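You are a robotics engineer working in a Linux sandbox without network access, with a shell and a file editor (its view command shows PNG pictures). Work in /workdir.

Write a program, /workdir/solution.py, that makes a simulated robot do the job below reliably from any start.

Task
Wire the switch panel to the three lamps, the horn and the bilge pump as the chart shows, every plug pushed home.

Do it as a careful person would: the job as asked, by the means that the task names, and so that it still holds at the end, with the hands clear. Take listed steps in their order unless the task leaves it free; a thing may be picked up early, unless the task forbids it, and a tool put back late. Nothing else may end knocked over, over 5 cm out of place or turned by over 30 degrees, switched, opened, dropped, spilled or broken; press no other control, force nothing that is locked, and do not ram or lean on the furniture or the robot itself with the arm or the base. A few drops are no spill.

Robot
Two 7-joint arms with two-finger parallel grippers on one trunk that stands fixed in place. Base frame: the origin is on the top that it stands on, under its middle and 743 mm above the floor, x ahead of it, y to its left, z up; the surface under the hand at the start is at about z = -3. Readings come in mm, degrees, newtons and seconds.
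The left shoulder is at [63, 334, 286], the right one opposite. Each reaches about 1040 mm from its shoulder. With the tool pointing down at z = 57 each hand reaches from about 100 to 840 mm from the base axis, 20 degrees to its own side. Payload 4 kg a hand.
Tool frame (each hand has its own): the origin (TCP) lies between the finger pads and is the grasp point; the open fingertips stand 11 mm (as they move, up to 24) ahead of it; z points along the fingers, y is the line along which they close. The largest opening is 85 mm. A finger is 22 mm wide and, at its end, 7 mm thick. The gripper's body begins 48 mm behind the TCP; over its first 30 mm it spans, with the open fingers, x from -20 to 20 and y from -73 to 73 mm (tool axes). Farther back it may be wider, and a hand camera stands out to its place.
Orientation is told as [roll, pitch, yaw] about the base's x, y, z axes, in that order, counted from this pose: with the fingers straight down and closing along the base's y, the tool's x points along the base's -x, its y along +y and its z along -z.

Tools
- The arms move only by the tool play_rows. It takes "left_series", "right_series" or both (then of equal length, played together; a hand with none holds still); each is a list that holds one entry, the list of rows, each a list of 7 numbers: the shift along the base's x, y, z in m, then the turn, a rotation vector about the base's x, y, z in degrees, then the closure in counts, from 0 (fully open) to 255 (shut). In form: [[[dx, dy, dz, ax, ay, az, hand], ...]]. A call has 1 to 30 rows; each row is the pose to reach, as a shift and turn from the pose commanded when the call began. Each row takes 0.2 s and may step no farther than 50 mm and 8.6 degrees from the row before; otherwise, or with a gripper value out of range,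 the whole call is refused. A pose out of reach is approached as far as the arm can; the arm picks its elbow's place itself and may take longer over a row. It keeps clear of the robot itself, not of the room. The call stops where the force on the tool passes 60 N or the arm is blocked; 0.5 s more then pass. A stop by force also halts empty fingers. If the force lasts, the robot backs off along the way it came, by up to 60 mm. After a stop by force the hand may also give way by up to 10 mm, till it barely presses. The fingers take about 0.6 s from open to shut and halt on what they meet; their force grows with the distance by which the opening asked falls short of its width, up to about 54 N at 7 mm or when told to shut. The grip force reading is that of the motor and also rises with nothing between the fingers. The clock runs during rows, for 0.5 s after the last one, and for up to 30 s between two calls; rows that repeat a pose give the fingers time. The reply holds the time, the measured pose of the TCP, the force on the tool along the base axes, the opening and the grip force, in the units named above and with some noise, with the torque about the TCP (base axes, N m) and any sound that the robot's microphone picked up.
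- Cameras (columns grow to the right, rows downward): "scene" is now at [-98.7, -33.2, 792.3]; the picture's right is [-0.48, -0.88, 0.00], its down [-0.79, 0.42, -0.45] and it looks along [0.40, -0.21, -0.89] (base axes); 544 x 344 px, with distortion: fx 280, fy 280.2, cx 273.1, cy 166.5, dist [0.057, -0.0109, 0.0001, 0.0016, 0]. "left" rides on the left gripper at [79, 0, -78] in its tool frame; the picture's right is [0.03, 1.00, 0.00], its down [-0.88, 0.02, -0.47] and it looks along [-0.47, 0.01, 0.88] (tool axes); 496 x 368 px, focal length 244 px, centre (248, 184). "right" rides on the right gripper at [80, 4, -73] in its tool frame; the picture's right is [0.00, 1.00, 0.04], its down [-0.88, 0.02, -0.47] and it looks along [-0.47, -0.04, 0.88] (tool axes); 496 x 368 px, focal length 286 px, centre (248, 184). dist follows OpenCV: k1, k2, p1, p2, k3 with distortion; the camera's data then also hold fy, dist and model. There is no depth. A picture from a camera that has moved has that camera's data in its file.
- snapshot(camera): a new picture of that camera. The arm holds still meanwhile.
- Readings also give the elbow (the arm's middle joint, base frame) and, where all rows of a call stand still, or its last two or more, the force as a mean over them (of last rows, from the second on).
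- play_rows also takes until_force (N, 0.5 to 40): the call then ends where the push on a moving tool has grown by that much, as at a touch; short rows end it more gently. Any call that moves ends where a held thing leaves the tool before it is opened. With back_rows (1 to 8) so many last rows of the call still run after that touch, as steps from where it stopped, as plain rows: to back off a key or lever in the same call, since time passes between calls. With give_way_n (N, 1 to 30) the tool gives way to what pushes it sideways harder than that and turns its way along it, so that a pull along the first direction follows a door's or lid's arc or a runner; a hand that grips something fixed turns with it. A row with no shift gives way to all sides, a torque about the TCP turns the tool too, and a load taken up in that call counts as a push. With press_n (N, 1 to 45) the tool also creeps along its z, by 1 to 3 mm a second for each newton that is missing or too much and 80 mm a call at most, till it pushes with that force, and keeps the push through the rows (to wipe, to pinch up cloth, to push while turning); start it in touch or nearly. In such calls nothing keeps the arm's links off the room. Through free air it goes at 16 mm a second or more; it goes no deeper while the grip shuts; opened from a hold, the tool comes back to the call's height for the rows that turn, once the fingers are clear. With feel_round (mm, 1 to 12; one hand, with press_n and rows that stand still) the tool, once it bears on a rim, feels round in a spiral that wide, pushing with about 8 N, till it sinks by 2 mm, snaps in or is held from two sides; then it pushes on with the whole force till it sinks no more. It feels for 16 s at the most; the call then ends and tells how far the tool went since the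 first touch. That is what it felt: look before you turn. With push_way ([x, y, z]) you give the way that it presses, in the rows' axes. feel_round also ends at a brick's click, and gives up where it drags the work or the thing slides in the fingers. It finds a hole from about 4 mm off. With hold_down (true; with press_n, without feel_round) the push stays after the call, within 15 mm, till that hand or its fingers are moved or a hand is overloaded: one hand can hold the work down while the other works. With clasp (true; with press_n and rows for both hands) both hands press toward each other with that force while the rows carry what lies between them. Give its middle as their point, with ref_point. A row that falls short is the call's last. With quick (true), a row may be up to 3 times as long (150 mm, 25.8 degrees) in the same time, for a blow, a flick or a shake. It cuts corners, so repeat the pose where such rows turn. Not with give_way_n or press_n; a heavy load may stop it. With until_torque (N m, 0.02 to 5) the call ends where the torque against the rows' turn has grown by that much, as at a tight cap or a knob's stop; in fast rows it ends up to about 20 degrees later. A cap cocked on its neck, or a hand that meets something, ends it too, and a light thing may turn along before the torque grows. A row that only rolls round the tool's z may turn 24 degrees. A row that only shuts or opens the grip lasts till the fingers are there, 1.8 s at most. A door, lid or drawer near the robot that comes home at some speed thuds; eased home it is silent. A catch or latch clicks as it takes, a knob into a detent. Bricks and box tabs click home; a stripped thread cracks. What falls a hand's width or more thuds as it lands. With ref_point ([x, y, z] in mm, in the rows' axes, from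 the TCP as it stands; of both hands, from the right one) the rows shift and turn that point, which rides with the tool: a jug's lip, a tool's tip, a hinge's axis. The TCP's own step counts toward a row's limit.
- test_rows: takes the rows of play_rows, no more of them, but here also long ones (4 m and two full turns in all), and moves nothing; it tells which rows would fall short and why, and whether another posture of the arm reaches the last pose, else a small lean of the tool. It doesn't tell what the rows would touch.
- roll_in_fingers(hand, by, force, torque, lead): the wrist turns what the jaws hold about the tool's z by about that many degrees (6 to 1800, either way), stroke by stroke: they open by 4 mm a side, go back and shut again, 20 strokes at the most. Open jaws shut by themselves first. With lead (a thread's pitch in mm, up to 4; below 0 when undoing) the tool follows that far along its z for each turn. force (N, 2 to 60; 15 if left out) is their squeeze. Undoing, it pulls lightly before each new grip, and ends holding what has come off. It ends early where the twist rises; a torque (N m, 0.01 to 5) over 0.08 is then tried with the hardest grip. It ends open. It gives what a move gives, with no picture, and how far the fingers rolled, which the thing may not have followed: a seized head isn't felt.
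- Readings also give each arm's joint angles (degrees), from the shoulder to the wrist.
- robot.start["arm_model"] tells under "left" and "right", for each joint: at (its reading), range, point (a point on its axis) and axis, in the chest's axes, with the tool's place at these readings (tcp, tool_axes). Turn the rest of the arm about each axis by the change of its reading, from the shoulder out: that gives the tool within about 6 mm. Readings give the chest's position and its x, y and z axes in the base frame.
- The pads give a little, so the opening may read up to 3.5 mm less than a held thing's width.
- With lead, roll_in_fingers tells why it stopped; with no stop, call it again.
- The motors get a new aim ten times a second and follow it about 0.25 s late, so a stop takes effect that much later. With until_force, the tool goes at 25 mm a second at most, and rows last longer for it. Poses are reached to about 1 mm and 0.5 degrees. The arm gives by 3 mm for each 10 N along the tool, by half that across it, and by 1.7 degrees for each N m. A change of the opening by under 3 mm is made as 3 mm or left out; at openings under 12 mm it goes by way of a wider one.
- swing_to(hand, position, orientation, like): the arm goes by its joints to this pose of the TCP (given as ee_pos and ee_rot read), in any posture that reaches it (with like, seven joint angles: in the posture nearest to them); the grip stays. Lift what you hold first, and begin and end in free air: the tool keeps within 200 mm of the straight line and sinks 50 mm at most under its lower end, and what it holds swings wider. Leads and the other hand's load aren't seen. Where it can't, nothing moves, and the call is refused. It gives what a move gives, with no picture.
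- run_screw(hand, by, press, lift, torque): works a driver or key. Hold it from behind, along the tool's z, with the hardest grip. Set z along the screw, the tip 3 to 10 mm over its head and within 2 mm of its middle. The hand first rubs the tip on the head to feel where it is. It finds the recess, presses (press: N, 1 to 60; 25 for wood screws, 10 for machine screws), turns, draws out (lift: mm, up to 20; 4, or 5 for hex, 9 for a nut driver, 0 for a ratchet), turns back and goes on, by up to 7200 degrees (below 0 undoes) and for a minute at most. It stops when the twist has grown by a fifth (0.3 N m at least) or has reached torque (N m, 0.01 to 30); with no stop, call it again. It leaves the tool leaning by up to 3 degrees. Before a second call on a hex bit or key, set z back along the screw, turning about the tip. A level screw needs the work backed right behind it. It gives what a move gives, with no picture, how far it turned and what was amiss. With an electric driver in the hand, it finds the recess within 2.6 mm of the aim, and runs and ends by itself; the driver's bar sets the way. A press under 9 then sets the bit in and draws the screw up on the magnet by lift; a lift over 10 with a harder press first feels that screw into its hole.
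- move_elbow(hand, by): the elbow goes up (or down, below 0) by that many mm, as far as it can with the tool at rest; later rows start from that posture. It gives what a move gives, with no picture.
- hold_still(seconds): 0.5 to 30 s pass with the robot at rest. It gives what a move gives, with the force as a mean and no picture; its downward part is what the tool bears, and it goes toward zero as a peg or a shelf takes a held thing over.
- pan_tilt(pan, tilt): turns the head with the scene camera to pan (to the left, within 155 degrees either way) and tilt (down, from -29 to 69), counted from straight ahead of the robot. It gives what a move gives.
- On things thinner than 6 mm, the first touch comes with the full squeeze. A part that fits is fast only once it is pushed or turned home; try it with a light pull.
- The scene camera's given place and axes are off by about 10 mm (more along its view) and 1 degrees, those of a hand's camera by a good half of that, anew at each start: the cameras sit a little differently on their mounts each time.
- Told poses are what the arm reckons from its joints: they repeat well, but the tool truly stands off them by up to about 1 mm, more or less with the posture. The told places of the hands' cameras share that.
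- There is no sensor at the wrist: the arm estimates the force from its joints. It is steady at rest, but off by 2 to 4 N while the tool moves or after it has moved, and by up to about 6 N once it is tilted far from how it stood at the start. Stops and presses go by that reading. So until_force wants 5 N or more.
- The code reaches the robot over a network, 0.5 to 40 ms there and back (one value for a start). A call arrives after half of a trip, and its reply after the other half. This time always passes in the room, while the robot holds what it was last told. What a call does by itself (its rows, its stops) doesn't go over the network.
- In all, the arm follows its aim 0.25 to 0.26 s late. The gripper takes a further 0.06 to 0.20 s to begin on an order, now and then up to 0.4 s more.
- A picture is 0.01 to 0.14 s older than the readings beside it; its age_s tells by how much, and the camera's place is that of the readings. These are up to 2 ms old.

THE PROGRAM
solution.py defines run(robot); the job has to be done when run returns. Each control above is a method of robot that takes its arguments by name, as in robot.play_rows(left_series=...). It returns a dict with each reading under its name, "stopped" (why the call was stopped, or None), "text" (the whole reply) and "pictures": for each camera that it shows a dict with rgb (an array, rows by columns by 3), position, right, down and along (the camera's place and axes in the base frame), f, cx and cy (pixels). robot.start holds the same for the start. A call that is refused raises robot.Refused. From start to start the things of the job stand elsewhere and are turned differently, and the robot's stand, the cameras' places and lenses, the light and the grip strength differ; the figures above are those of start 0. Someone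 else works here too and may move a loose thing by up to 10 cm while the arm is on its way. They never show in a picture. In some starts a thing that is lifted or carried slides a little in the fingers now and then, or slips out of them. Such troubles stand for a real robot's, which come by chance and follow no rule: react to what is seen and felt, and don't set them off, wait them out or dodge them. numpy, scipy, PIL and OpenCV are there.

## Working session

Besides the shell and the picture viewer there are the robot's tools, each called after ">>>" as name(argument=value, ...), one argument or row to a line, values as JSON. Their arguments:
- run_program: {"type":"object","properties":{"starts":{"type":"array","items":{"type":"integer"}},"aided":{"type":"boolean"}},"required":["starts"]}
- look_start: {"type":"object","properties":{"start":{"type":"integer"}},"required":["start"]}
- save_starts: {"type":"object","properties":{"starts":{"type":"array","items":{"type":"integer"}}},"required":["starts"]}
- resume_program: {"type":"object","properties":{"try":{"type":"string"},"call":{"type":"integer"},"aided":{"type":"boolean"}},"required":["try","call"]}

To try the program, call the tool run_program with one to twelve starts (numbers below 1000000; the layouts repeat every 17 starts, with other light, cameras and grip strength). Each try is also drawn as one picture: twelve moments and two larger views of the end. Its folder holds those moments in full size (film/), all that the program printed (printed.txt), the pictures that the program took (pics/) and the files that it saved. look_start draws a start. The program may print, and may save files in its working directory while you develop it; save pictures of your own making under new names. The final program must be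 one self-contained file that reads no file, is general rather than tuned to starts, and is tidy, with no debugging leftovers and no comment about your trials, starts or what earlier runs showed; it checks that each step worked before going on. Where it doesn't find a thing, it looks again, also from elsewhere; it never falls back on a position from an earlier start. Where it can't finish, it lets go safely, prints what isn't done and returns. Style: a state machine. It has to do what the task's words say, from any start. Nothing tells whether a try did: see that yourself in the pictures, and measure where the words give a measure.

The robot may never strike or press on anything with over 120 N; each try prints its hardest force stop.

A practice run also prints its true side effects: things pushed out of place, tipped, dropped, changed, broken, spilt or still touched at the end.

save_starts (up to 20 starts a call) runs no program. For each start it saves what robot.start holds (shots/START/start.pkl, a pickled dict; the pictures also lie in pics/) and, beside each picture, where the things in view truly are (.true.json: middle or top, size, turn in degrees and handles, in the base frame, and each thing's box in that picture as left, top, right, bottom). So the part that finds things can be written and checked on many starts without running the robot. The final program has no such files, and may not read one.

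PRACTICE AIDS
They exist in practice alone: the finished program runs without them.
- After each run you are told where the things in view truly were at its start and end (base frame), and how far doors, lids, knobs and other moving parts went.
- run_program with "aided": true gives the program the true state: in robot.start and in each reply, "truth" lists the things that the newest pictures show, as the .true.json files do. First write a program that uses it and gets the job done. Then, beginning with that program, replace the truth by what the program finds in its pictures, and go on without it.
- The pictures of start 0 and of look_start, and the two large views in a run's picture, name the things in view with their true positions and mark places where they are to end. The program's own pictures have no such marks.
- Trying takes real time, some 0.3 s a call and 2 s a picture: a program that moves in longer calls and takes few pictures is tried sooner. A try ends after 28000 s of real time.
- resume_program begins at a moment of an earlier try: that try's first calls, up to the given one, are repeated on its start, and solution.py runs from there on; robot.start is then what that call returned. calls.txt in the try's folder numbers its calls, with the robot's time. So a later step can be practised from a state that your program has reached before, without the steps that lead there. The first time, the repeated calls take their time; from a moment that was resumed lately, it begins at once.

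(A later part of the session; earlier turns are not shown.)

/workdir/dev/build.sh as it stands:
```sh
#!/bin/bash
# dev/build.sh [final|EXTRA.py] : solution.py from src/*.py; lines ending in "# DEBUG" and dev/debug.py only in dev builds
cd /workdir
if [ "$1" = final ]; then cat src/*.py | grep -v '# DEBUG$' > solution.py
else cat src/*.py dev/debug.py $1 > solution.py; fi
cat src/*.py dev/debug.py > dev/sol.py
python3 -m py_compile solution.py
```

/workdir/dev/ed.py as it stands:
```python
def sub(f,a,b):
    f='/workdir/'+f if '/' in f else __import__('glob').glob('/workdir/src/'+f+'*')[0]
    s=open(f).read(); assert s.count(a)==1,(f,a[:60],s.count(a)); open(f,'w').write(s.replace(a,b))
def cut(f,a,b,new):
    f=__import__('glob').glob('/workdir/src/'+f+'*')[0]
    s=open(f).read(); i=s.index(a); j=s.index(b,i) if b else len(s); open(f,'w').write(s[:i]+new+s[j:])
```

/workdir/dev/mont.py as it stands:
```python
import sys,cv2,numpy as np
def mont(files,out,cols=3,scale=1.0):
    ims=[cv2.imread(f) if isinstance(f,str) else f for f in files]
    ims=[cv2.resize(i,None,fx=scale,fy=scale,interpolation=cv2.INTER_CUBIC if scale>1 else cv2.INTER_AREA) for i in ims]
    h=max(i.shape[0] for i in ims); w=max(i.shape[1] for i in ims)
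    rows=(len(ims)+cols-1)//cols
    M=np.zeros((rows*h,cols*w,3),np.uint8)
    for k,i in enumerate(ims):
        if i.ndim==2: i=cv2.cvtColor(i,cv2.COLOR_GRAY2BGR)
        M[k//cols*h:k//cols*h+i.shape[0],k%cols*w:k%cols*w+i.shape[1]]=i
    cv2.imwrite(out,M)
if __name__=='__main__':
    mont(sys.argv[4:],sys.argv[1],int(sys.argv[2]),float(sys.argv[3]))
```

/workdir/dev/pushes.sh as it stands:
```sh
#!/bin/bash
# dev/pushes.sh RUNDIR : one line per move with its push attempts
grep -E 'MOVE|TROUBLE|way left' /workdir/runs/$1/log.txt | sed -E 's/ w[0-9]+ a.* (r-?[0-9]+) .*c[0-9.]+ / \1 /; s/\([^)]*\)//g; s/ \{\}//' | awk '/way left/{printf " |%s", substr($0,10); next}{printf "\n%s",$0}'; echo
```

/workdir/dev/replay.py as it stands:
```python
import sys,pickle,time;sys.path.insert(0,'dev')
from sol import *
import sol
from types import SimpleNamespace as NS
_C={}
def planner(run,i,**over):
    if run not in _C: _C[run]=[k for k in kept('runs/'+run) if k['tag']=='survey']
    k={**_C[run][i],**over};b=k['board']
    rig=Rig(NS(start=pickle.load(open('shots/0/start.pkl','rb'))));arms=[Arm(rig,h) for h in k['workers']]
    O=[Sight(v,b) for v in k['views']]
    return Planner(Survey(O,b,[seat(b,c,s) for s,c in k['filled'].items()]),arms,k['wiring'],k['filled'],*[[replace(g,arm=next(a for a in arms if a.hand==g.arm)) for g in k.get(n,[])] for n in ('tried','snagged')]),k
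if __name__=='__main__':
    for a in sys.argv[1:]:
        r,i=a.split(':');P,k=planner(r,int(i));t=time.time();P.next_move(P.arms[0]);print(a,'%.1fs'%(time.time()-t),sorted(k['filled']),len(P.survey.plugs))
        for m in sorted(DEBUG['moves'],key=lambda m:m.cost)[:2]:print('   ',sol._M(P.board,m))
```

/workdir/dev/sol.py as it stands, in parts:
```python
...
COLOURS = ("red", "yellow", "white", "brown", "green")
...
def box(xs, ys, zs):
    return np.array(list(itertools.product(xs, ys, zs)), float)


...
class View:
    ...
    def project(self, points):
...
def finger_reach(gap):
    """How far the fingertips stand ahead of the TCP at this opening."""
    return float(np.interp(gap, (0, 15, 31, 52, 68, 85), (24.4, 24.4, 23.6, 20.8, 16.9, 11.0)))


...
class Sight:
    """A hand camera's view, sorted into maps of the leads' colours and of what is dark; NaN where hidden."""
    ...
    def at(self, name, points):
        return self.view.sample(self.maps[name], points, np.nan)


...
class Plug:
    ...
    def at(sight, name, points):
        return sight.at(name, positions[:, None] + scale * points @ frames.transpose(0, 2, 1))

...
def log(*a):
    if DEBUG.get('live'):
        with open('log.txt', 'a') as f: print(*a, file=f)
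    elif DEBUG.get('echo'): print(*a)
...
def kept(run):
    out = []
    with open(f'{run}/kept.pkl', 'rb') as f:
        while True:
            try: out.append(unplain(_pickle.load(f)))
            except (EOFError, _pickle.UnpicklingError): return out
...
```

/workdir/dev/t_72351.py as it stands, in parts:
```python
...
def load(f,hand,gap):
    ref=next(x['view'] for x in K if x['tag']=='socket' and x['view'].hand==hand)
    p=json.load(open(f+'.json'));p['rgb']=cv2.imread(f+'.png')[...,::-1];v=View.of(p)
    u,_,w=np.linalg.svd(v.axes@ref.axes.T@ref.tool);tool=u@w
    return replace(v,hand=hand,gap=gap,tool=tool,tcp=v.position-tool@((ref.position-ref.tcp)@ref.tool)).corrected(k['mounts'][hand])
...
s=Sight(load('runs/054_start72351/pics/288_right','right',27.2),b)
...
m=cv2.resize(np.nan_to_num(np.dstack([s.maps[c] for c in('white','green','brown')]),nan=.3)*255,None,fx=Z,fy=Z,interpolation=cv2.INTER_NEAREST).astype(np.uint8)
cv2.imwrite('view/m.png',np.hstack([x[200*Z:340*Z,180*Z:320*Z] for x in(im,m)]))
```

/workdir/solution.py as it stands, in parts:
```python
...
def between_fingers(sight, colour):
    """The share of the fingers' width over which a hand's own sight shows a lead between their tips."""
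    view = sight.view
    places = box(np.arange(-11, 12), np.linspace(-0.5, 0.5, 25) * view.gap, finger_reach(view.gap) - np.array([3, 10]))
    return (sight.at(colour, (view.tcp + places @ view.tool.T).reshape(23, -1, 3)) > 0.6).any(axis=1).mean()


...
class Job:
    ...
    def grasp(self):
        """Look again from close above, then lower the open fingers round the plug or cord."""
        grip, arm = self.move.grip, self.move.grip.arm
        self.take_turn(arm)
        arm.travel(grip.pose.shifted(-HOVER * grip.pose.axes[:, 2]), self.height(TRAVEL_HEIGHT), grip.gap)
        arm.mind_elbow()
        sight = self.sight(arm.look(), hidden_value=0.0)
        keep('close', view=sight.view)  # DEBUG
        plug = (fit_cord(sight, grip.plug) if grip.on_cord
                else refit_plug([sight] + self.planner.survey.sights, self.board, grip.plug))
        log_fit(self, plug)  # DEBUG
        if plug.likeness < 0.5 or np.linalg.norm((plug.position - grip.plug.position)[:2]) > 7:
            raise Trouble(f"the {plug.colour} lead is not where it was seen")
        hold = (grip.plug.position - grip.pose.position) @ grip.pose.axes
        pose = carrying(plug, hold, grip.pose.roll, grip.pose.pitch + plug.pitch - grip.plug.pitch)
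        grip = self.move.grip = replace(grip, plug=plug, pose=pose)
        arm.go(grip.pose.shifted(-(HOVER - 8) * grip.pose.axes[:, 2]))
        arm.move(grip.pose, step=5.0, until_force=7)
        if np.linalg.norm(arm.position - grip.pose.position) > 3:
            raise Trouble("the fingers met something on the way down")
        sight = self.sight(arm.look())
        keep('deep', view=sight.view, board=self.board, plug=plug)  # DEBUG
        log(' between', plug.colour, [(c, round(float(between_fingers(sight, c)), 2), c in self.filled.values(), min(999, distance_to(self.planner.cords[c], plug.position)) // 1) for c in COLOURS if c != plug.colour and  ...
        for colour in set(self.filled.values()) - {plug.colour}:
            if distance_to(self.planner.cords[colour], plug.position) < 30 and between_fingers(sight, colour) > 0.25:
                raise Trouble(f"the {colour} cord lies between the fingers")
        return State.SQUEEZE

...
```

>>> run_program(
  starts=[620808,439891,86826,69825,69881,977403,72351,119065],
)

```text
start 620808: the program ran to its end; ended at 881 s after 617 calls; force stops 0; side effects: none; picture: runs/056_start620808/film.png
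truly, at the start (base frame, mm): red lead middle [727.0, 118.0, -6.0]; red plug middle [719.0, 10.0, -2.0], turned 148.0 degrees; red plug middle [680.0, 39.0, -2.0], turned 138.0 degrees; yellow lead middle [825.0, 286.0, -6.0]; yellow plug middle [826.0, 171.0, -2.0], turned 168.0 degrees; yellow plug middle [738.0, 218.0, -2.0], turned 144.0 degrees; white lead middle [293.0, 75.0, -6.0]; white plug middle [395.0, 68.0, -2.0], turned -111.0 degrees; white plug middle [360.0, -28.0, -2.0], turned -127.0 degrees; brown lead middle [179.0, 122.0, -6.0]; brown plug middle [228.0, 22.0, -2.0], turned -166.0 degrees; brown plug middle [142.0, 17.0, -2.0], turned 176.0 degrees; green lead middle [517.0, 134.0, -6.0]; green plug middle [626.0, 72.0, -2.0], turned -134.0 degrees; green plug middle [490.0, 16.0, -2.0], turned -177.0 degrees; wiring chart middle [577.0, -254.0, 132.0], turned -170.0 degrees
truly, at the end (base frame, mm): red lead middle [717.0, 68.0, 14.0]; red plug middle [863.0, 15.0, 27.0], turned -173.0 degrees; red plug middle [587.0, -16.0, 27.0], turned -174.0 degrees; yellow lead middle [647.0, 75.0, 14.0]; yellow plug middle [774.0, 5.0, 28.0], turned -173.0 degrees; yellow plug middle [539.0, -22.0, 27.0], turned -174.0 degrees; white lead middle [581.0, 76.0, 11.0]; white plug middle [684.0, -5.0, 27.0], turned -172.0 degrees; white plug middle [491.0, -27.0, 28.0], turned -175.0 degrees; brown lead middle [361.0, 56.0, 8.0]; brown plug middle [443.0, -33.0, 27.0], turned -173.0 degrees; brown plug middle [297.0, -49.0, 26.0], turned -174.0 degrees; green lead middle [289.0, 43.0, 11.0]; green plug middle [395.0, -38.0, 27.0], turned -174.0 degrees; green plug middle [203.0, -60.0, 27.0], turned -174.0 degrees; wiring chart middle [577.0, -254.0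, 132.0], turned -170.0 degrees
All five leads are wired.

start 439891: the program ran to its end; ended at 930 s after 608 calls; force stops 0; side effects: none; picture: runs/056_start439891/film.png
truly, at the start (base frame, mm): red lead middle [198.0, 122.0, -4.0]; red plug middle [300.0, 146.0, -1.0], turned -88.0 degrees; red plug middle [298.0, 101.0, -1.0], turned -88.0 degrees; yellow lead middle [245.0, 267.0, -5.0]; yellow plug middle [361.0, 263.0, -1.0], turned -111.0 degrees; yellow plug middle [322.0, 209.0, -1.0], turned -99.0 degrees; white lead middle [158.0, -158.0, -5.0]; white plug middle [253.0, -149.0, -1.0], turned -110.0 degrees; white plug middle [255.0, -191.0, -1.0], turned -107.0 degrees; brown lead middle [196.0, -226.0, -3.0]; brown plug middle [311.0, -255.0, -1.0], turned -112.0 degrees; brown plug middle [265.0, -273.0, -1.0], turned -102.0 degrees; green lead middle [219.0, 56.0, -5.0]; green plug middle [346.0, 75.0, -1.0], turned -105.0 degrees; green plug middle [269.0, -50.0, -1.0], turned -140.0 degrees; wiring chart middle [624.0, -26.0, 139.0], turned -101.0 degrees
truly, at the end (base frame, mm): red lead middle [337.0, 193.0, 18.0]; red plug middle [427.0, 320.0, 28.0], turned -98.0 degrees; red plug middle [385.0, 44.0, 28.0], turned -99.0 degrees; yellow lead middle [314.0, 126.0, 12.0]; yellow plug middle [414.0, 231.0, 28.0], turned -98.0 degrees; yellow plug middle [378.0, -3.0, 28.0], turned -99.0 degrees; white lead middle [317.0, 50.0, 13.0]; white plug middle [400.0, 142.0, 28.0], turned -98.0 degrees; white plug middle [371.0, -50.0, 28.0], turned -99.0 degrees; brown lead middle [256.0, -155.0, 10.0]; brown plug middle [363.0, -98.0, 28.0], turned -98.0 degrees; brown plug middle [341.0, -243.0, 28.0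], turned -99.0 degrees; green lead middle [251.0, -232.0, 10.0]; green plug middle [356.0, -144.0, 28.0], turned -99.0 degrees; green plug middle [327.0, -337.0, 28.0], turned -99.0 degrees
All five leads are wired.

start 86826: the program ran to its end; ended at 1045 s after 674 calls; force stops 0; side effects: none; picture: runs/056_start86826/film.png
truly, at the start (base frame, mm): red lead middle [275.0, 178.0, 0.0]; red plug middle [362.0, 149.0, 2.0], turned -133.0 degrees; red plug middle [347.0, 86.0, 2.0], turned -128.0 degrees; yellow lead middle [292.0, 272.0, -1.0]; yellow plug middle [394.0, 303.0, 2.0], turned -94.0 degrees; yellow plug middle [392.0, 238.0, 2.0], turned -88.0 degrees; white lead middle [252.0, -53.0, -1.0]; white plug middle [357.0, -103.0, 2.0], turned -127.0 degrees; white plug middle [305.0, -129.0, 2.0], turned -122.0 degrees; brown lead middle [241.0, -189.0, -2.0]; brown plug middle [338.0, -242.0, 2.0], turned -143.0 degrees; brown plug middle [269.0, -297.0, 2.0], turned -142.0 degrees; green lead middle [242.0, -23.0, -1.0]; green plug middle [318.0, 41.0, 2.0], turned -73.0 degrees; green plug middle [357.0, -18.0, 2.0], turned -72.0 degrees; wiring chart middle [677.0, -85.0, 141.0], turned -103.0 degrees
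truly, at the end (base frame, mm): red lead middle [411.0, 196.0, 10.0]; red plug middle [501.0, 322.0, 30.0], turned -96.0 degrees; red plug middle [452.0, 47.0, 30.0], turned -104.0 degrees; yellow lead middle [384.0, 132.0, 12.0]; yellow plug middle [486.0, 235.0, 30.0], turned -99.0 degrees; yellow plug middle [444.0, 0.0, 30.0], turned -101.0 degrees; white lead middle [376.0, 60.0, 21.0]; white plug middle [470.0, 146.0, 31.0], turned -100.0 degrees; white plug middle [435.0, -45.0, 31.0], turned -100.0 degrees; brown lead middle [319.0, -149.0, 11.0]; brown plug middle [427.0, -92.0, 30.0], turned -99.0 degrees; brown plug middle [401.0, -238.0, 30.0], turned -101.0 degrees; green lead middle [315.0, -207.0, 14.0]; green plug middle [419.0, -137.0, 29.0], turned -100.0 degrees; green plug middle [384.0, -330.0, 30.0], turned -103.0 degrees
All five leads are wired.

start 69825: the program ran to its end; ended at 779 s after 524 calls; force stops 0; side effects: none; picture: runs/056_start69825/film.png
truly, at the start (base frame, mm): red lead middle [200.0, -15.0, -2.0]; red plug middle [307.0, 15.0, 0.0], turned -96.0 degrees; red plug middle [289.0, -37.0, 0.0], turned -65.0 degrees; yellow lead middle [187.0, 167.0, -5.0]; yellow plug middle [292.0, 178.0, 0.0], turned -95.0 degrees; yellow plug middle [283.0, 114.0, 0.0], turned -104.0 degrees; white lead middle [209.0, -160.0, -5.0]; white plug middle [333.0, -172.0, 0.0], turned -105.0 degrees; white plug middle [257.0, -257.0, 0.0], turned -134.0 degrees; brown plug middle [193.0, -347.0, 0.0], turned -27.0 degrees; brown plug middle [235.0, -376.0, 0.0], turned -25.0 degrees; green lead middle [209.0, -46.0, -2.0]; green plug middle [297.0, -112.0, 0.0], turned -135.0 degrees; green plug middle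 [261.0, -118.0, 0.0], turned -158.0 degrees; wiring chart middle [639.0, -163.0, 153.0], turned -101.0 degrees
truly, at the end (base frame, mm): red lead middle [338.0, 61.0, 12.0]; red plug middle [434.0, 183.0, 30.0], turned -101.0 degrees; red plug middle [379.0, -86.0, 29.0], turned -103.0 degrees; yellow lead middle [310.0, -4.0, 11.0]; yellow plug middle [416.0, 94.0, 30.0], turned -100.0 degrees; yellow plug middle [369.0, -135.0, 30.0], turned -102.0 degrees; white lead middle [288.0, -72.0, 10.0]; white plug middle [398.0, 6.0, 30.0], turned -101.0 degrees; white plug middle [359.0, -184.0, 30.0], turned -102.0 degrees; brown lead middle [239.0, -284.0, 11.0]; brown plug middle [349.0, -234.0, 30.0], turned -101.0 degrees; brown plug middle [321.0, -375.0, 29.0], turned -102.0 degrees; green lead middle [229.0, -356.0, 15.0]; green plug middle [339.0, -282.0, 30.0], turned -101.0 degrees; green plug middle [302.0, -468.0, 29.0], turned -102.0 degrees
All five leads are wired.

start 69881: the program ran to its end; ended at 938 s after 606 calls; force stops 0; side effects: none; picture: runs/056_start69881/film.png
truly, at the start (base frame, mm): red lead middle [204.0, 127.0, -4.0]; red plug middle [243.0, 216.0, 1.0], turned -45.0 degrees; red plug middle [282.0, 200.0, 1.0], turned -21.0 degrees; yellow lead middle [250.0, 368.0, -4.0]; yellow plug middle [345.0, 368.0, 1.0], turned -115.0 degrees; yellow plug middle [348.0, 312.0, 1.0], turned -103.0 degrees; white lead middle [196.0, -56.0, -2.0]; white plug middle [289.0, -14.0, 1.0], turned -93.0 degrees; white plug middle [307.0, -98.0, 1.0], turned -94.0 degrees; brown lead middle [124.0, -206.0, -4.0]; brown plug middle [212.0, -172.0, 1.0], turned -85.0 degrees; brown plug middle [233.0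, -198.0, 1.0], turned -76.0 degrees; green lead middle [255.0, 19.0, -4.0]; green plug middle [377.0, -4.0, 1.0], turned -110.0 degrees; green plug middle [303.0, -69.0, 1.0], turned -124.0 degrees; wiring chart middle [647.0, 35.0, 143.0], turned -91.0 degrees
truly, at the end (base frame, mm): red lead middle [338.0, 272.0, 16.0]; red plug middle [415.0, 407.0, 30.0], turned -93.0 degrees; red plug middle [398.0, 128.0, 30.0], turned -94.0 degrees; yellow lead middle [319.0, 205.0, 13.0]; yellow plug middle [410.0, 317.0, 30.0], turned -93.0 degrees; yellow plug middle [395.0, 81.0, 30.0], turned -97.0 degrees; white lead middle [307.0, 136.0, 13.0]; white plug middle [404.0, 227.0, 30.0], turned -92.0 degrees; white plug middle [393.0, 33.0, 30.0], turned -94.0 degrees; brown lead middle [289.0, -82.0, 11.0]; brown plug middle [390.0, -14.0, 29.0], turned -93.0 degrees; brown plug middle [381.0, -162.0, 29.0], turned -94.0 degrees; green lead middle [289.0, -153.0, 14.0]; green plug middle [387.0, -62.0, 30.0], turned -93.0 degrees; green plug middle [376.0, -256.0, 30.0], turned -94.0 degrees
All five leads are wired.

start 977403: the program ran to its end; ended at 1206 s after 788 calls; force stops 0; side effects: none; picture: runs/056_start977403/film.png
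truly, at the start (base frame, mm): red lead middle [169.0, 20.0, -5.0]; red plug middle [232.0, 113.0, -1.0], turned -52.0 degrees; red plug middle [263.0, 55.0, -1.0], turned -41.0 degrees; yellow lead middle [238.0, 119.0, -6.0]; yellow plug middle [325.0, 181.0, -1.0], turned -72.0 degrees; yellow plug middle [345.0, 120.0, -1.0], turned -72.0 degrees; white lead middle [269.0, -135.0, -4.0]; white plug middle [380.0, -114.0, -1.0], turned -93.0 degrees; white plug middle [360.0, -182.0, -1.0], turned -98.0 degrees; brown lead middle [292.0, -318.0, -6.0]; brown plug middle [398.0, -306.0, -1.0], turned -92.0 degrees; brown plug middle [387.0, -337.0, -1.0], turned -85.0 degrees; green lead middle [266.0, -101.0, -4.0]; green plug middle [318.0, -12.0, -1.0], turned -51.0 degrees; green plug middle [368.0, -57.0, -1.0], turned -51.0 degrees; wiring chart middle [655.0, 50.0, 156.0], turned -72.0 degrees
truly, at the end (base frame, mm): red lead middle [286.0, 174.0, 16.0]; red plug middle [318.0, 327.0, 28.0], turned -75.0 degrees; red plug middle [389.0, 57.0, 27.0], turned -77.0 degrees; yellow lead middle [292.0, 104.0, 9.0]; yellow plug middle [341.0, 240.0, 28.0], turned -75.0 degrees; yellow plug middle [401.0, 11.0, 28.0], turned -76.0 degrees; white lead middle [300.0, 34.0, 9.0]; white plug middle [364.0, 152.0, 28.0], turned -73.0 degrees; white plug middle [413.0, -36.0, 28.0], turned -75.0 degrees; brown lead middle [350.0, -177.0, 9.0]; brown plug middle [425.0, -82.0, 28.0], turned -75.0 degrees; brown plug middle [462.0, -224.0, 28.0], turned -76.0 degrees; green lead middle [372.0, -243.0, 14.0]; green plug middle [437.0, -128.0, 29.0], turned -75.0 degrees; green plug middle [486.0, -316.0, 28.0], turned -76.0 degrees
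All five leads are wired.

start 72351: the program ran to its end; ended at 890 s after 587 calls; force stops 0; side effects: none; picture: runs/056_start72351/film.png
truly, at the start (base frame, mm): red lead middle [198.0, 122.0, -4.0]; red plug middle [300.0, 146.0, -1.0], turned -89.0 degrees; red plug middle [298.0, 101.0, -1.0], turned -88.0 degrees; yellow lead middle [246.0, 268.0, -5.0]; yellow plug middle [361.0, 263.0, -1.0], turned -111.0 degrees; yellow plug middle [324.0, 209.0, -1.0], turned -103.0 degrees; white lead middle [158.0, -160.0, -5.0]; white plug middle [254.0, -148.0, -1.0], turned -108.0 degrees; white plug middle [256.0, -190.0, -1.0], turned -107.0 degrees; brown lead middle [196.0, -227.0, -3.0]; brown plug middle [311.0, -255.0, -1.0], turned -113.0 degrees; brown plug middle [267.0, -274.0, -1.0], turned -101.0 degrees; green lead middle [219.0, 56.0, -5.0]; green plug middle [346.0, 75.0, -1.0], turned -104.0 degrees; green plug middle [269.0, -50.0, -1.0], turned -141.0 degrees; wiring chart middle [624.0, -26.0, 139.0], turned -101.0 degrees
truly, at the end (base frame, mm): red lead middle [338.0, 193.0, 15.0]; red plug middle [427.0, 320.0, 28.0], turned -98.0 degrees; red plug middle [385.0, 44.0, 28.0], turned -99.0 degrees; yellow lead middle [313.0, 126.0, 15.0]; yellow plug middle [414.0, 231.0, 28.0], turned -99.0 degrees; yellow plug middle [378.0, -3.0, 28.0], turned -99.0 degrees; white lead middle [296.0, 56.0, 9.0]; white plug middle [400.0, 142.0, 28.0], turned -98.0 degrees; white plug middle [371.0, -50.0, 28.0], turned -99.0 degrees; brown lead middle [256.0, -155.0, 11.0]; brown plug middle [364.0, -97.0, 28.0], turned -98.0 degrees; brown plug middle [341.0, -243.0, 28.0], turned -100.0 degrees; green lead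 middle [251.0, -233.0, 10.0]; green plug middle [356.0, -144.0, 28.0], turned -99.0 degrees; green plug middle [327.0, -337.0, 28.0], turned -99.0 degrees
All five leads are wired.

start 119065: the program ran to its end; ended at 1212 s after 838 calls; force stops 0; side effects: none; picture: runs/056_start119065/film.png
truly, at the start (base frame, mm): red lead middle [514.0, 114.0, -1.0]; red plug middle [591.0, 58.0, 1.0], turned -144.0 degrees; red plug middle [567.0, 27.0, 3.0], turned -157.0 degrees; yellow lead middle [783.0, 232.0, -3.0]; yellow plug middle [743.0, 149.0, 1.0], turned 130.0 degrees; yellow plug middle [682.0, 168.0, 1.0], turned 132.0 degrees; white lead middle [296.0, 83.0, -2.0]; white plug middle [395.0, 34.0, 1.0], turned -130.0 degrees; white plug middle [346.0, -11.0, 1.0], turned -128.0 degrees; brown lead middle [210.0, 85.0, -3.0]; brown plug middle [259.0, -8.0, 1.0], turned -167.0 degrees; brown plug middle [191.0, -24.0, 1.0], turned 180.0 degrees; green lead middle [458.0, 87.0, -2.0]; green plug middle [503.0, -8.0, 1.0], turned -152.0 degrees; green plug middle [433.0, -19.0, 1.0], turned 177.0 degrees; wiring chart middle [551.0, -272.0, 155.0], turned -174.0 degrees
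truly, at the end (base frame, mm): red lead middle [669.0, 58.0, 16.0]; red plug middle [815.0, 1.0, 31.0], turned -172.0 degrees; red plug middle [542.0, -26.0, 31.0], turned -176.0 degrees; yellow lead middle [599.0, 65.0, 14.0]; yellow plug middle [725.0, -8.0, 31.0], turned -172.0 degrees; yellow plug middle [492.0, -31.0, 31.0], turned -175.0 degrees; white lead middle [532.0, 66.0, 14.0]; white plug middle [636.0, -17.0, 31.0], turned -173.0 degrees; white plug middle [443.0, -36.0, 31.0], turned -175.0 degrees; brown lead middle [309.0, 49.0, 11.0]; brown plug middle [392.0, -41.0, 31.0], turned -172.0 degrees; brown plug middle [249.0, -56.0, 31.0], turned -176.0 degrees; green lead middle [244.0, 35.0, 15.0]; green plug middle [154.0, -65.0, 31.0], turned -174.0 degrees; green plug middle [343.0, -46.0, 31.0], turned 6.0 degrees; wiring chart middle [551.0, -272.0, 155.0], turned -174.0 degrees
All five leads are wired.
```

```bash
cd /workdir; grep -h '^ hole' runs/056_*/log.txt | tr -d '[]' | awk '{n++;for(i=2;i<5;i++){s[i]+=$i;q[i]+=$i*$i}}END{for(i=2;i<5;i++)print s[i]/n, sqrt(q[i]/n-(s[i]/n)^2)}'; for d in runs/056_*; do echo "$d moves $(grep -c MOVE $d/log.txt) brace $(grep -c brace $d/log.txt) felt $(grep -c felt $d/log.txt)"; grep -n 'TROUBLE\|between.*(' $d/log.txt | sed "s/'//g" | cut -c1-120; done; echo; for r in 040 044; do cat runs/${r}_*/log.txt | grep -c felt; done
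```

```text
-1.47037 0.899718
-0.0518519 0.262519
0.190123 0.617363
runs/056_start119065 moves 20 brace 1 felt 0
601: between green [(white, 0.39, True, 37.0)]
775: between green [(white, 0.17, True, 36.0)]
867:TROUBLE the green plug did not snap home
runs/056_start439891 moves 14 brace 0 felt 0
runs/056_start620808 moves 13 brace 1 felt 0
28:TROUBLE the left hand did not get there
542: between green [(brown, 0.83, True, 13.0)]
543:TROUBLE the brown cord lies between the fingers
671: between yellow [(white, 0.22, True, 75.0)]
runs/056_start69825 moves 11 brace 1 felt 0
205: between brown [(white, 0.22, False, 18.0)]
runs/056_start69881 moves 14 brace 0 felt 0
396: between white [(green, 0.22, False, 14.0)]
runs/056_start72351 moves 14 brace 0 felt 0
336: between yellow [(brown, 0.04, True, 353.0)]
runs/056_start86826 moves 18 brace 0 felt 0
136: between red [(brown, 0.39, False, 99.0)]
184: between red [(brown, 0.22, False, 120.0)]
289: between brown [(white, 0.04, False, 158.0)]
665:TROUBLE the fingers closed to 0.0 mm, not on the white lead alone
689: between white [(green, 0.48, True, 13.0)]
690:TROUBLE the green cord lies between the fingers
715: between white [(green, 0.57, True, 14.0)]
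716:TROUBLE the green cord lies between the fingers
744: between white [(green, 0.22, True, 15.0)]
runs/056_start977403 moves 18 brace 1 felt 0
142: between brown [(red, 0.26, False, 347.0)]
192: between brown [(red, 0.35, False, 296.0)]
375: between yellow [(brown, 0.13, True, 134.0)]
543: between green [(brown, 0.3, True, 88.0)]
620:TROUBLE the fingers met something on the way down
644: between white [(green, 0.13, False, 16.0)]
702: between green [(white, 0.04, True, 63.0)]
783: between green [(white, 0.26, True, 17.0)]
784:TROUBLE the white cord lies between the fingers
812: between green [(white, 0.22, True, 17.0)]

1
0
```

```bash
cd /workdir && cat > dev/deep.py <<'EOF'
import sys;sys.path.insert(0,'dev')
from sol import *
from mont import mont
ims=[]
for a in sys.argv[1:]:
    r,ls=a.split(':');D=[k for k in kept('runs/'+r) if k['tag']=='deep'];L=[i+1 for i,l in enumerate(open(f'runs/{r}/log.txt')) if l.startswith(' between')]
    for l in ls.split(','):
        v=D[max(i for i,x in enumerate(L) if x<=int(l))]['view'];u,w=v.project(v.tcp+15*v.tool[:,2]).astype(int)
        im=np.ascontiguousarray(v.rgb[max(w-100,0):w+70,u-85:u+85,::-1]);cv2.putText(im,r[9:]+':'+l,(2,12),0,0.4,(255,0,255));ims.append(im)
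mont(ims,'view/m.png',4,2.2)
EOF
python3 dev/deep.py 056_start620808:542 056_start86826:665,689,715,744 056_start977403:783,812 056_start119065:867; sed -n 652,666p runs/056_start86826/log.txt | cut -c1-170; dev/pushes.sh 056_start119065 | tail -7 | cut -c1-200; sed -n 26,28p runs/056_start620808/log.txt | cut -c1-250
```

```text
   #555 t872.1 play_ r [326.7, -292.8, 202.0] [0.0, 3.8, -55.3] F [-0.2, -0.6, 0.9] g 24.3 q -58,16,-74,122,-164,-55,-79 sw 20   
   #556 t874.1 move_ r [326.3, -292.3, 202.1] [0.0, 3.8, -55.3] F [-0.9, 0.8, 1.8] g 24.3 q -58,41,-98,122,-140,-69,-113 sw 54   
   #557 t875.9 play_ r [318.7, -146.5, 83.1] [0.0, 5.8, -89.8] F [-0.3, 1.8, 1.2] g 24.3 q -5,31,-47,130,-140,-29,-162 sw 25   
 TEXT #558 right hand out of reach, approached as far as the arm can: row 1
   #558 t877.1 move_ r [318.9, -146.6, 83.1] [0.1, 5.9, -89.7] F [0.1, 0.4, 0.6] g 24.3 q -12,37,-59,130,-128,-35,-174 sw 34   {'right hand out of reach, approached as fa
 fit w(-115,-112,8 h-78 p1 L0.92) 
   #560 t878.0 play_ r [319.2, -139.0, 73.3] [0.0, 0.9, -88.0] F [-0.9, 1.1, 1.8] g 24.3 q -2,37,-53,127,-129,-39,-175 sw 31   
   #561 t880.7 play_ r [319.5, -138.8, 23.0] [0.0, 0.9, -87.9] F [0.6, -0.5, 2.1] g 24.3 q 12,39,-32,129,-127,-24,-175 sw 20 ['until_force']  
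 between white []
SQUEEZE
   #563 t882.5 play_ r [319.5, -138.8, 23.1] [0.0, 0.9, -88.0] F [0.4, -0.4, 2.0] g 14.7 q 12,38,-32,129,-127,-24,-175 sw 20  stopped in row 2 (right hand): the held thin
   #564 t884.2 play_ r [319.7, -139.1, 43.4] [0.1, 0.9, -87.9] F [0.1, 1.2, 1.3] g 14.4 q 10,35,-34,129,-135,-26,-168 sw 20 ['until_force'] stopped in row 2 (right hand):
   #565 t885.3 play_ r [319.7, -139.1, 43.4] [0.1, 0.9, -87.9] F [0.0, 1.1, 1.3] g 0.0 q 10,35,-34,129,-135,-26,-168 sw 20   
TROUBLE the fingers closed to 0.0 mm, not on the white lead alone
RECOVER
 MOVE 8.2 l g r0 -> g
 MOVE 8.3 l g r0 -> g
 MOVE 9.0 l g r0 -> g
 MOVE 0.7 l g r0 -> 9 | 4.4 | 2.5 snap | seat 2.0 snap
 MOVE -5.4 l g r0 -> 4 | 10.0 | 4.7  | brace r18 sw60/60 40N | 4.6  | 4.8  | 4.7  | 4.6 
TROUBLE the green plug did not snap home | under 0.02
 MOVE -5.5 l g r0 -> 4 | 6.1 | 0.9 snap | seat 0.9 snap
 TEXT #25 left hand out of reach, approached as far as the arm can: row 1 (row 1: joint 1 at its end (1 is at the shoulder); short by 12.0 mm and 1.0 degrees)
   #25 t44.3 play_ l [749.8, 47.6, 151.2] [7.4, -20.0, -86.0] F [1.7, -1.2, 1.9] g 85.3 q 175,-75,96,44,-113,-77,45 sw 79   {'left hand out of reach, approached as far as the arm can': 'row 1 (row 1: joint 1 at its end (1 is at the shoulder); short b
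TROUBLE the left hand did not get there
```

View /workdir/view/m.png

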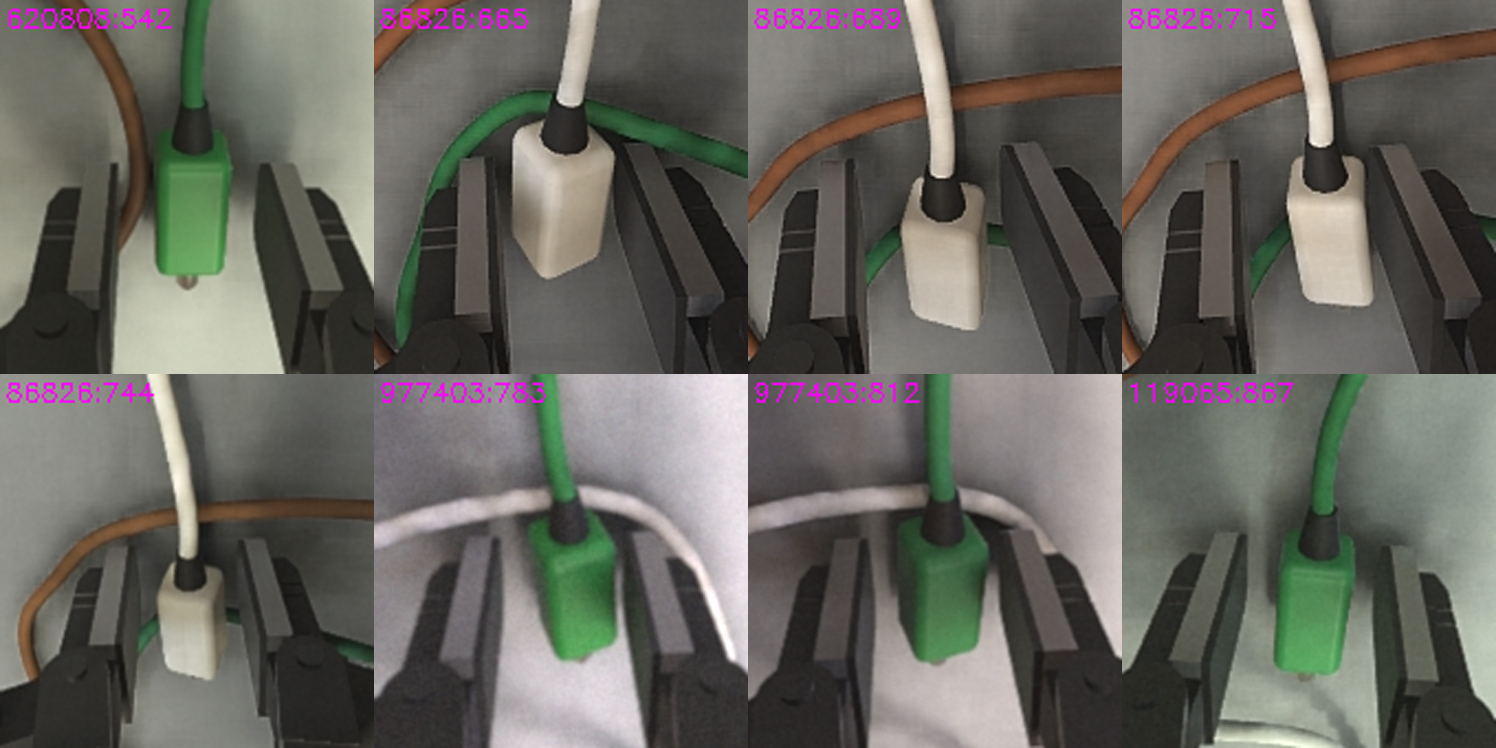

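```bash
cd /workdir && cat > dev/t_between.py <<'EOF'
import sys,glob;sys.path.insert(0,'dev')
exec(open('dev/t_72351.py').read().split('V=[load')[0])
def f(s,c,z,t):
    v=s.view;p=box(np.arange(-11,12),np.linspace(-.5,.5,25)*v.gap,(finger_reach(v.gap)-z,))
    return (s.at(c,(v.tcp+p@v.tool.T).reshape(23,-1,3))>t).any(axis=1).mean()
def show(name,s,own):
    for c in COLOURS:
        r=[f(s,c,z,t) for z in(3,7,10) for t in(.3,.6)]
        if c!=own and max(r)>.3: print(name,own,c,' '.join('%.2f'%x for x in r))
show('TRUE 72351',Sight(load('runs/054_start72351/pics/288_right','right',27.2),b),'green')
for d in sorted(glob.glob('runs/056_*')):
    L=[i+1 for i,l in enumerate(open(d+'/log.txt')) if l.startswith(' between')]
    for l,x in zip(L,[x for x in kept(d) if x['tag']=='deep']): show(f'{d[14:]}:{l}',Sight(x['view'],x['board']),x['plug'].colour)
EOF
python3 dev/t_between.py; sed -n 800,832p runs/056_start119065/log.txt | cut -c1-125; python3 - <<'EOF'
import sys;sys.path.insert(0,'dev')
from sol import *
from mont import mont
H=[k for k in kept('runs/056_start119065') if k['tag']=='held'][-3:]
mont([np.ascontiguousarray(k['view'].rgb[150:368,130:370,::-1]) for k in H],'view/m.png',3,2)
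EOF
```

```text
{3: 'brown', 8: 'brown', 9: 'green', 4: 'green'}
TRUE 72351 green brown 0.30 0.17 0.78 0.43 0.61 0.39
119065:601 green white 0.13 0.09 0.30 0.26 0.43 0.35
119065:775 green white 0.09 0.00 0.17 0.09 0.35 0.17
620808:542 green brown 0.83 0.83 0.70 0.65 0.61 0.57
620808:671 yellow white 0.13 0.04 0.30 0.22 0.26 0.22
86826:136 red brown 0.00 0.00 0.35 0.09 0.39 0.39
86826:184 red brown 0.35 0.00 0.09 0.09 0.35 0.22
86826:689 white green 0.17 0.17 0.35 0.35 0.48 0.48
86826:715 white green 0.26 0.26 0.43 0.43 0.57 0.57
977403:142 brown red 0.35 0.17 0.35 0.04 0.17 0.09
977403:192 brown red 0.52 0.17 0.52 0.17 0.39 0.17
977403:783 green white 0.43 0.13 0.39 0.17 0.43 0.13
977403:812 green white 0.00 0.00 0.13 0.13 0.30 0.22
   #719 t1055.1 play_ l [342.4, -40.3, 46.4] [0.1, 0.9, -84.3] F [-11.0, 35.1, 4.4] g 16.0 q 14,70,-76,99,-108,-75,-24 sw 68 
   #720 t1056.0 play_ l [342.4, -40.3, 46.4] [0.1, 0.9, -84.4] F [-12.5, 35.7, 2.6] g 16.0 q 14,70,-77,99,-108,-75,-24 sw 68 
   #721 t1056.9 play_ l [342.4, -40.3, 46.4] [0.1, 0.8, -84.4] F [-11.7, 34.6, 2.6] g 16.0 q 14,70,-77,99,-108,-75,-24 sw 68 
   #722 t1057.8 play_ l [342.3, -40.3, 46.4] [0.3, 0.8, -84.3] F [-12.5, 35.5, 3.7] g 16.0 q 14,70,-77,99,-107,-75,-25 sw 68 
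   #723 t1058.7 play_ l [342.3, -40.3, 46.4] [0.3, 0.8, -84.3] F [-14.2, 35.8, 2.2] g 16.0 q 14,70,-77,99,-107,-75,-25 sw 68 
   #724 t1060.1 play_ l [342.2, -40.4, 46.6] [0.6, 1.2, -84.3] F [-3.0, 4.5, -2.2] g 16.0 q 14,70,-77,99,-107,-76,-25 sw 68  
 way left 4.7 
   #725 t1061.0 play_ l [342.2, -40.4, 46.5] [0.5, 1.1, -84.3] F [-2.7, 4.4, -2.2] g 16.0 q 14,70,-77,99,-107,-76,-25 sw 68  
   #726 t1062.5 play_ l [337.4, -40.6, 45.3] [17.6, 0.2, -83.5] F [-1.4, 1.8, 0.7] g 16.0 q 24,65,-70,109,-96,-77,-45 sw 59  
 way left brace r18 sw60/60 40N {}
   #727 t1063.8 play_ l [337.4, -40.6, 45.3] [18.0, 0.2, -83.9] F [-2.6, 0.5, 1.4] g 16.0 q 24,64,-70,109,-95,-77,-45 sw 59  
   #728 t1064.7 play_ l [337.5, -40.5, 45.3] [18.1, 0.2, -84.1] F [-5.3, 8.7, 3.6] g 16.0 q 24,64,-70,109,-95,-77,-45 sw 59  
   #729 t1065.6 play_ l [337.6, -40.5, 45.3] [18.2, 0.3, -84.6] F [-6.4, 19.1, 6.3] g 16.0 q 24,64,-70,109,-95,-76,-45 sw 59 
   #730 t1066.5 play_ l [337.9, -40.6, 45.4] [17.8, 0.5, -84.9] F [-8.5, 27.7, 6.1] g 16.0 q 24,64,-70,109,-95,-76,-44 sw 59 
   #731 t1067.4 play_ l [337.6, -40.8, 45.5] [18.2, 0.8, -84.3] F [-9.9, 35.4, 7.7] g 16.0 q 25,64,-69,109,-96,-77,-44 sw 59 
   #732 t1068.3 play_ l [337.5, -40.9, 45.5] [17.9, 0.7, -84.1] F [-6.7, 39.8, 4.9] g 16.0 q 24,64,-69,108,-96,-76,-45 sw 59 
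   #733 t1069.2 play_ l [337.5, -40.9, 45.5] [17.9, 0.6, -84.0] F [-6.2, 41.6, 5.9] g 16.0 q 24,64,-69,108,-96,-76,-45 sw 59 
   #734 t1070.2 play_ l [337.5, -40.9, 45.5] [17.8, 0.5, -83.9] F [-3.8, 42.5, 5.2] g 16.0 q 24,64,-69,109,-96,-76,-45 sw 58 
   #735 t1071.0 play_ l [337.5, -40.9, 45.5] [17.7, 0.6, -83.8] F [-3.9, 43.0, 4.0] g 16.0 q 24,64,-69,108,-96,-76,-45 sw 58 
   #736 t1072.0 play_ l [337.5, -40.9, 45.5] [17.7, 0.6, -83.8] F [-3.6, 42.8, 3.2] g 16.0 q 24,64,-69,108,-96,-76,-44 sw 58 
   #737 t1072.8 play_ l [337.5, -40.9, 45.5] [17.7, 0.5, -83.8] F [-2.8, 42.2, 4.3] g 16.0 q 24,64,-69,108,-96,-76,-45 sw 59 
   #738 t1074.3 play_ l [337.4, -40.9, 45.5] [17.8, 0.6, -83.7] F [-1.3, 1.7, 0.5] g 16.0 q 24,64,-69,108,-96,-76,-45 sw 58  
 way left 4.6 
   #739 t1075.2 play_ l [337.4, -40.9, 45.5] [17.7, 0.6, -83.7] F [-0.8, 1.1, 1.3] g 16.0 q 24,64,-69,108,-96,-76,-45 sw 58  
   #740 t1076.5 play_ l [337.2, -39.6, 45.4] [17.9, -2.9, -85.0] F [-3.1, -2.0, 5.3] g 16.0 q 22,64,-70,112,-92,-74,-47 sw 59
   #741 t1077.4 play_ l [337.3, -39.0, 45.3] [18.0, -4.3, -85.6] F [-4.8, 7.1, 6.2] g 16.0 q 21,63,-70,114,-91,-72,-48 sw 59 
   #742 t1078.3 play_ l [337.4, -39.0, 45.3] [18.1, -4.4, -85.7] F [-7.0, 16.2, 7.1] g 16.0 q 21,63,-70,114,-91,-72,-48 sw 58
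   #743 t1079.2 play_ l [337.4, -39.0, 45.4] [18.1, -4.3, -85.8] F [-7.8, 24.1, 7.2] g 16.0 q 21,63,-70,114,-91,-72,-48 sw 59
   #744 t1080.1 play_ l [337.4, -39.0, 45.4] [18.1, -4.3, -85.9] F [-8.3, 31.3, 5.8] g 16.0 q 21,63,-70,114,-91,-72,-48 sw 58
   #745 t1081.0 play_ l [337.4, -39.0, 45.4] [18.1, -4.3, -85.8] F [-6.4, 34.9, 6.1] g 16.0 q 21,63,-70,114,-91,-72,-48 sw 58
   #746 t1081.9 play_ l [337.5, -39.0, 45.4] [17.9, -4.3, -85.8] F [-4.7, 37.9, 6.5] g 16.0 q 21,63,-70,114,-91,-72,-48 sw 58
   #747 t1082.8 play_ l [337.5, -39.0, 45.4] [17.8, -4.3, -85.6] F [-3.3, 39.4, 6.6] g 16.0 q 21,63,-70,114,-91,-71,-48 sw 58
   #748 t1083.7 play_ l [337.4, -39.1, 45.4] [17.8, -4.4, -85.4] F [-2.1, 39.2, 5.6] g 16.0 q 21,63,-70,114,-91,-72,-48 sw 59
```

View /workdir/view/m.png

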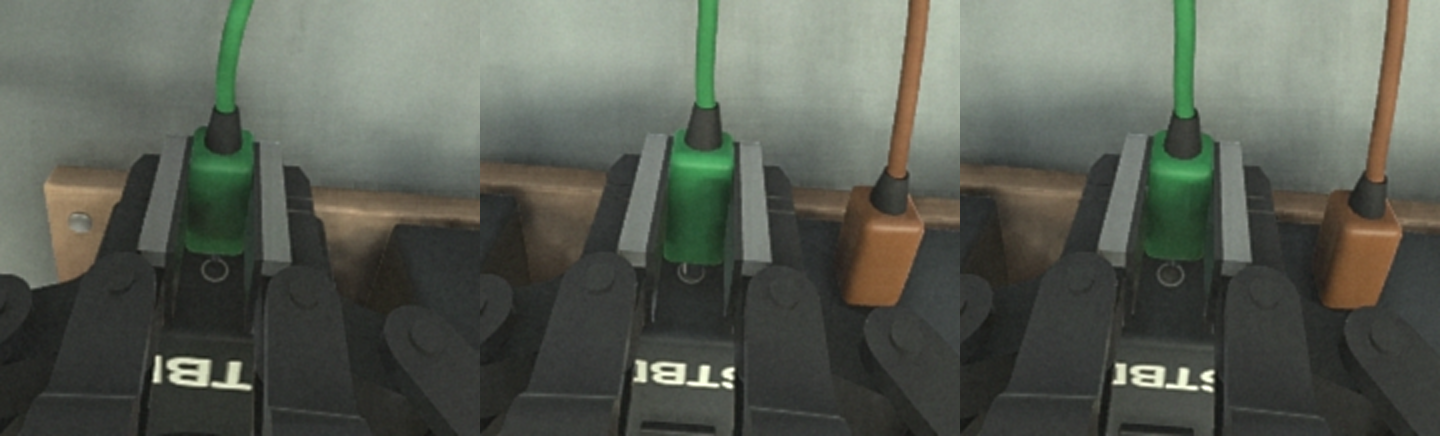

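```bash
cd /workdir && python3 - <<'EOF'
import sys;sys.path.insert(0,'dev')
from ed import sub
sub('50','finger_reach(view.gap) - np.array([3, 10]))','(finger_reach(view.gap) - 7,))')
sub('50','.reshape(23, -1, 3)) > 0.6)','.reshape(23, -1, 3)) > 0.3)')
sub('70','between_fingers(sight, colour) > 0.25','between_fingers(sight, colour) > 0.55')
import os,random
used={int(d.split('start')[1]) for d in os.listdir('runs')}|{int(d) for d in os.listdir('shots') if d.isdigit()}
L=list(range(17))+[14,7,2,4,6,11,16];random.shuffle(L)
S=[17*random.randrange(1000,58000)+l for l in L];assert not used&set(S);print(S[:12]);print(S[12:])
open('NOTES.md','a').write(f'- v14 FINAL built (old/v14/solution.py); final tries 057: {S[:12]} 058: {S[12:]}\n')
EOF
dev/build.sh final && awk 'length>120{print FNR": "length}' solution.py; grep -c 'DEBUG\|log(\|keep(' solution.py; grep -n 'log(\|keep(\|open(\|truth' solution.py; rm old/v14/solution_untested.py; cp solution.py old/v14/; cp -r src old/v14/; python3 -m pyflakes solution.py 2>&1 | head -3; sed -n '/def grasp/,/def carry/p' solution.py | tail -28
```

```text
[515827, 339241, 600561, 215453, 833235, 97554, 971221, 259137, 84523, 129693, 528058, 202341]
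[626910, 216789, 795802, 202435, 552446, 555996, 105283, 184661, 499804, 83847, 107688, 499843]
1
755:    return np.log((rgb[..., ::2] + 0.02) / (rgb[..., 1:2] + 0.02))
python3.13: No module named pyflakes
        hold = (grip.plug.position - grip.pose.position) @ grip.pose.axes
        pose = carrying(plug, hold, grip.pose.roll, grip.pose.pitch + plug.pitch - grip.plug.pitch)
        grip = self.move.grip = replace(grip, plug=plug, pose=pose)
        arm.go(grip.pose.shifted(-(HOVER - 8) * grip.pose.axes[:, 2]))
        arm.move(grip.pose, step=5.0, until_force=7)
        if np.linalg.norm(arm.position - grip.pose.position) > 3:
            raise Trouble("the fingers met something on the way down")
        sight = self.sight(arm.look())
        for colour in set(self.filled.values()) - {plug.colour}:
            if distance_to(self.planner.cords[colour], plug.position) < 30 and between_fingers(sight, colour) > 0.55:
                raise Trouble(f"the {colour} cord lies between the fingers")
        return State.SQUEEZE

    def squeeze(self):
        """Shut the fingers; a loose plug gets their full force only in the air, where it cannot wedge on the table."""
        grip, arm = self.move.grip, self.arm
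        hold = (grip.plug.position - arm.position) @ arm.axes * (1, 0, 1) + SETTLING
        sockets = [socket for socket in self.wiring[grip.plug.colour] if sits_in(self.board, grip.plug, socket)]
        if not grip.on_cord and not sockets:
            self.close_fingers(grip.width - 1.5)
            arm.move(arm.pose.shifted(20 * UP), step=10.0, until_force=10)
        self.close_fingers(0)
        self.hold = hold
        for socket in sockets + [self.move.socket]:
            self.snapped.pop(socket, None)
        return State.LAY_DOWN if self.move.socket is None else State.CARRY

    def carry(self):
```

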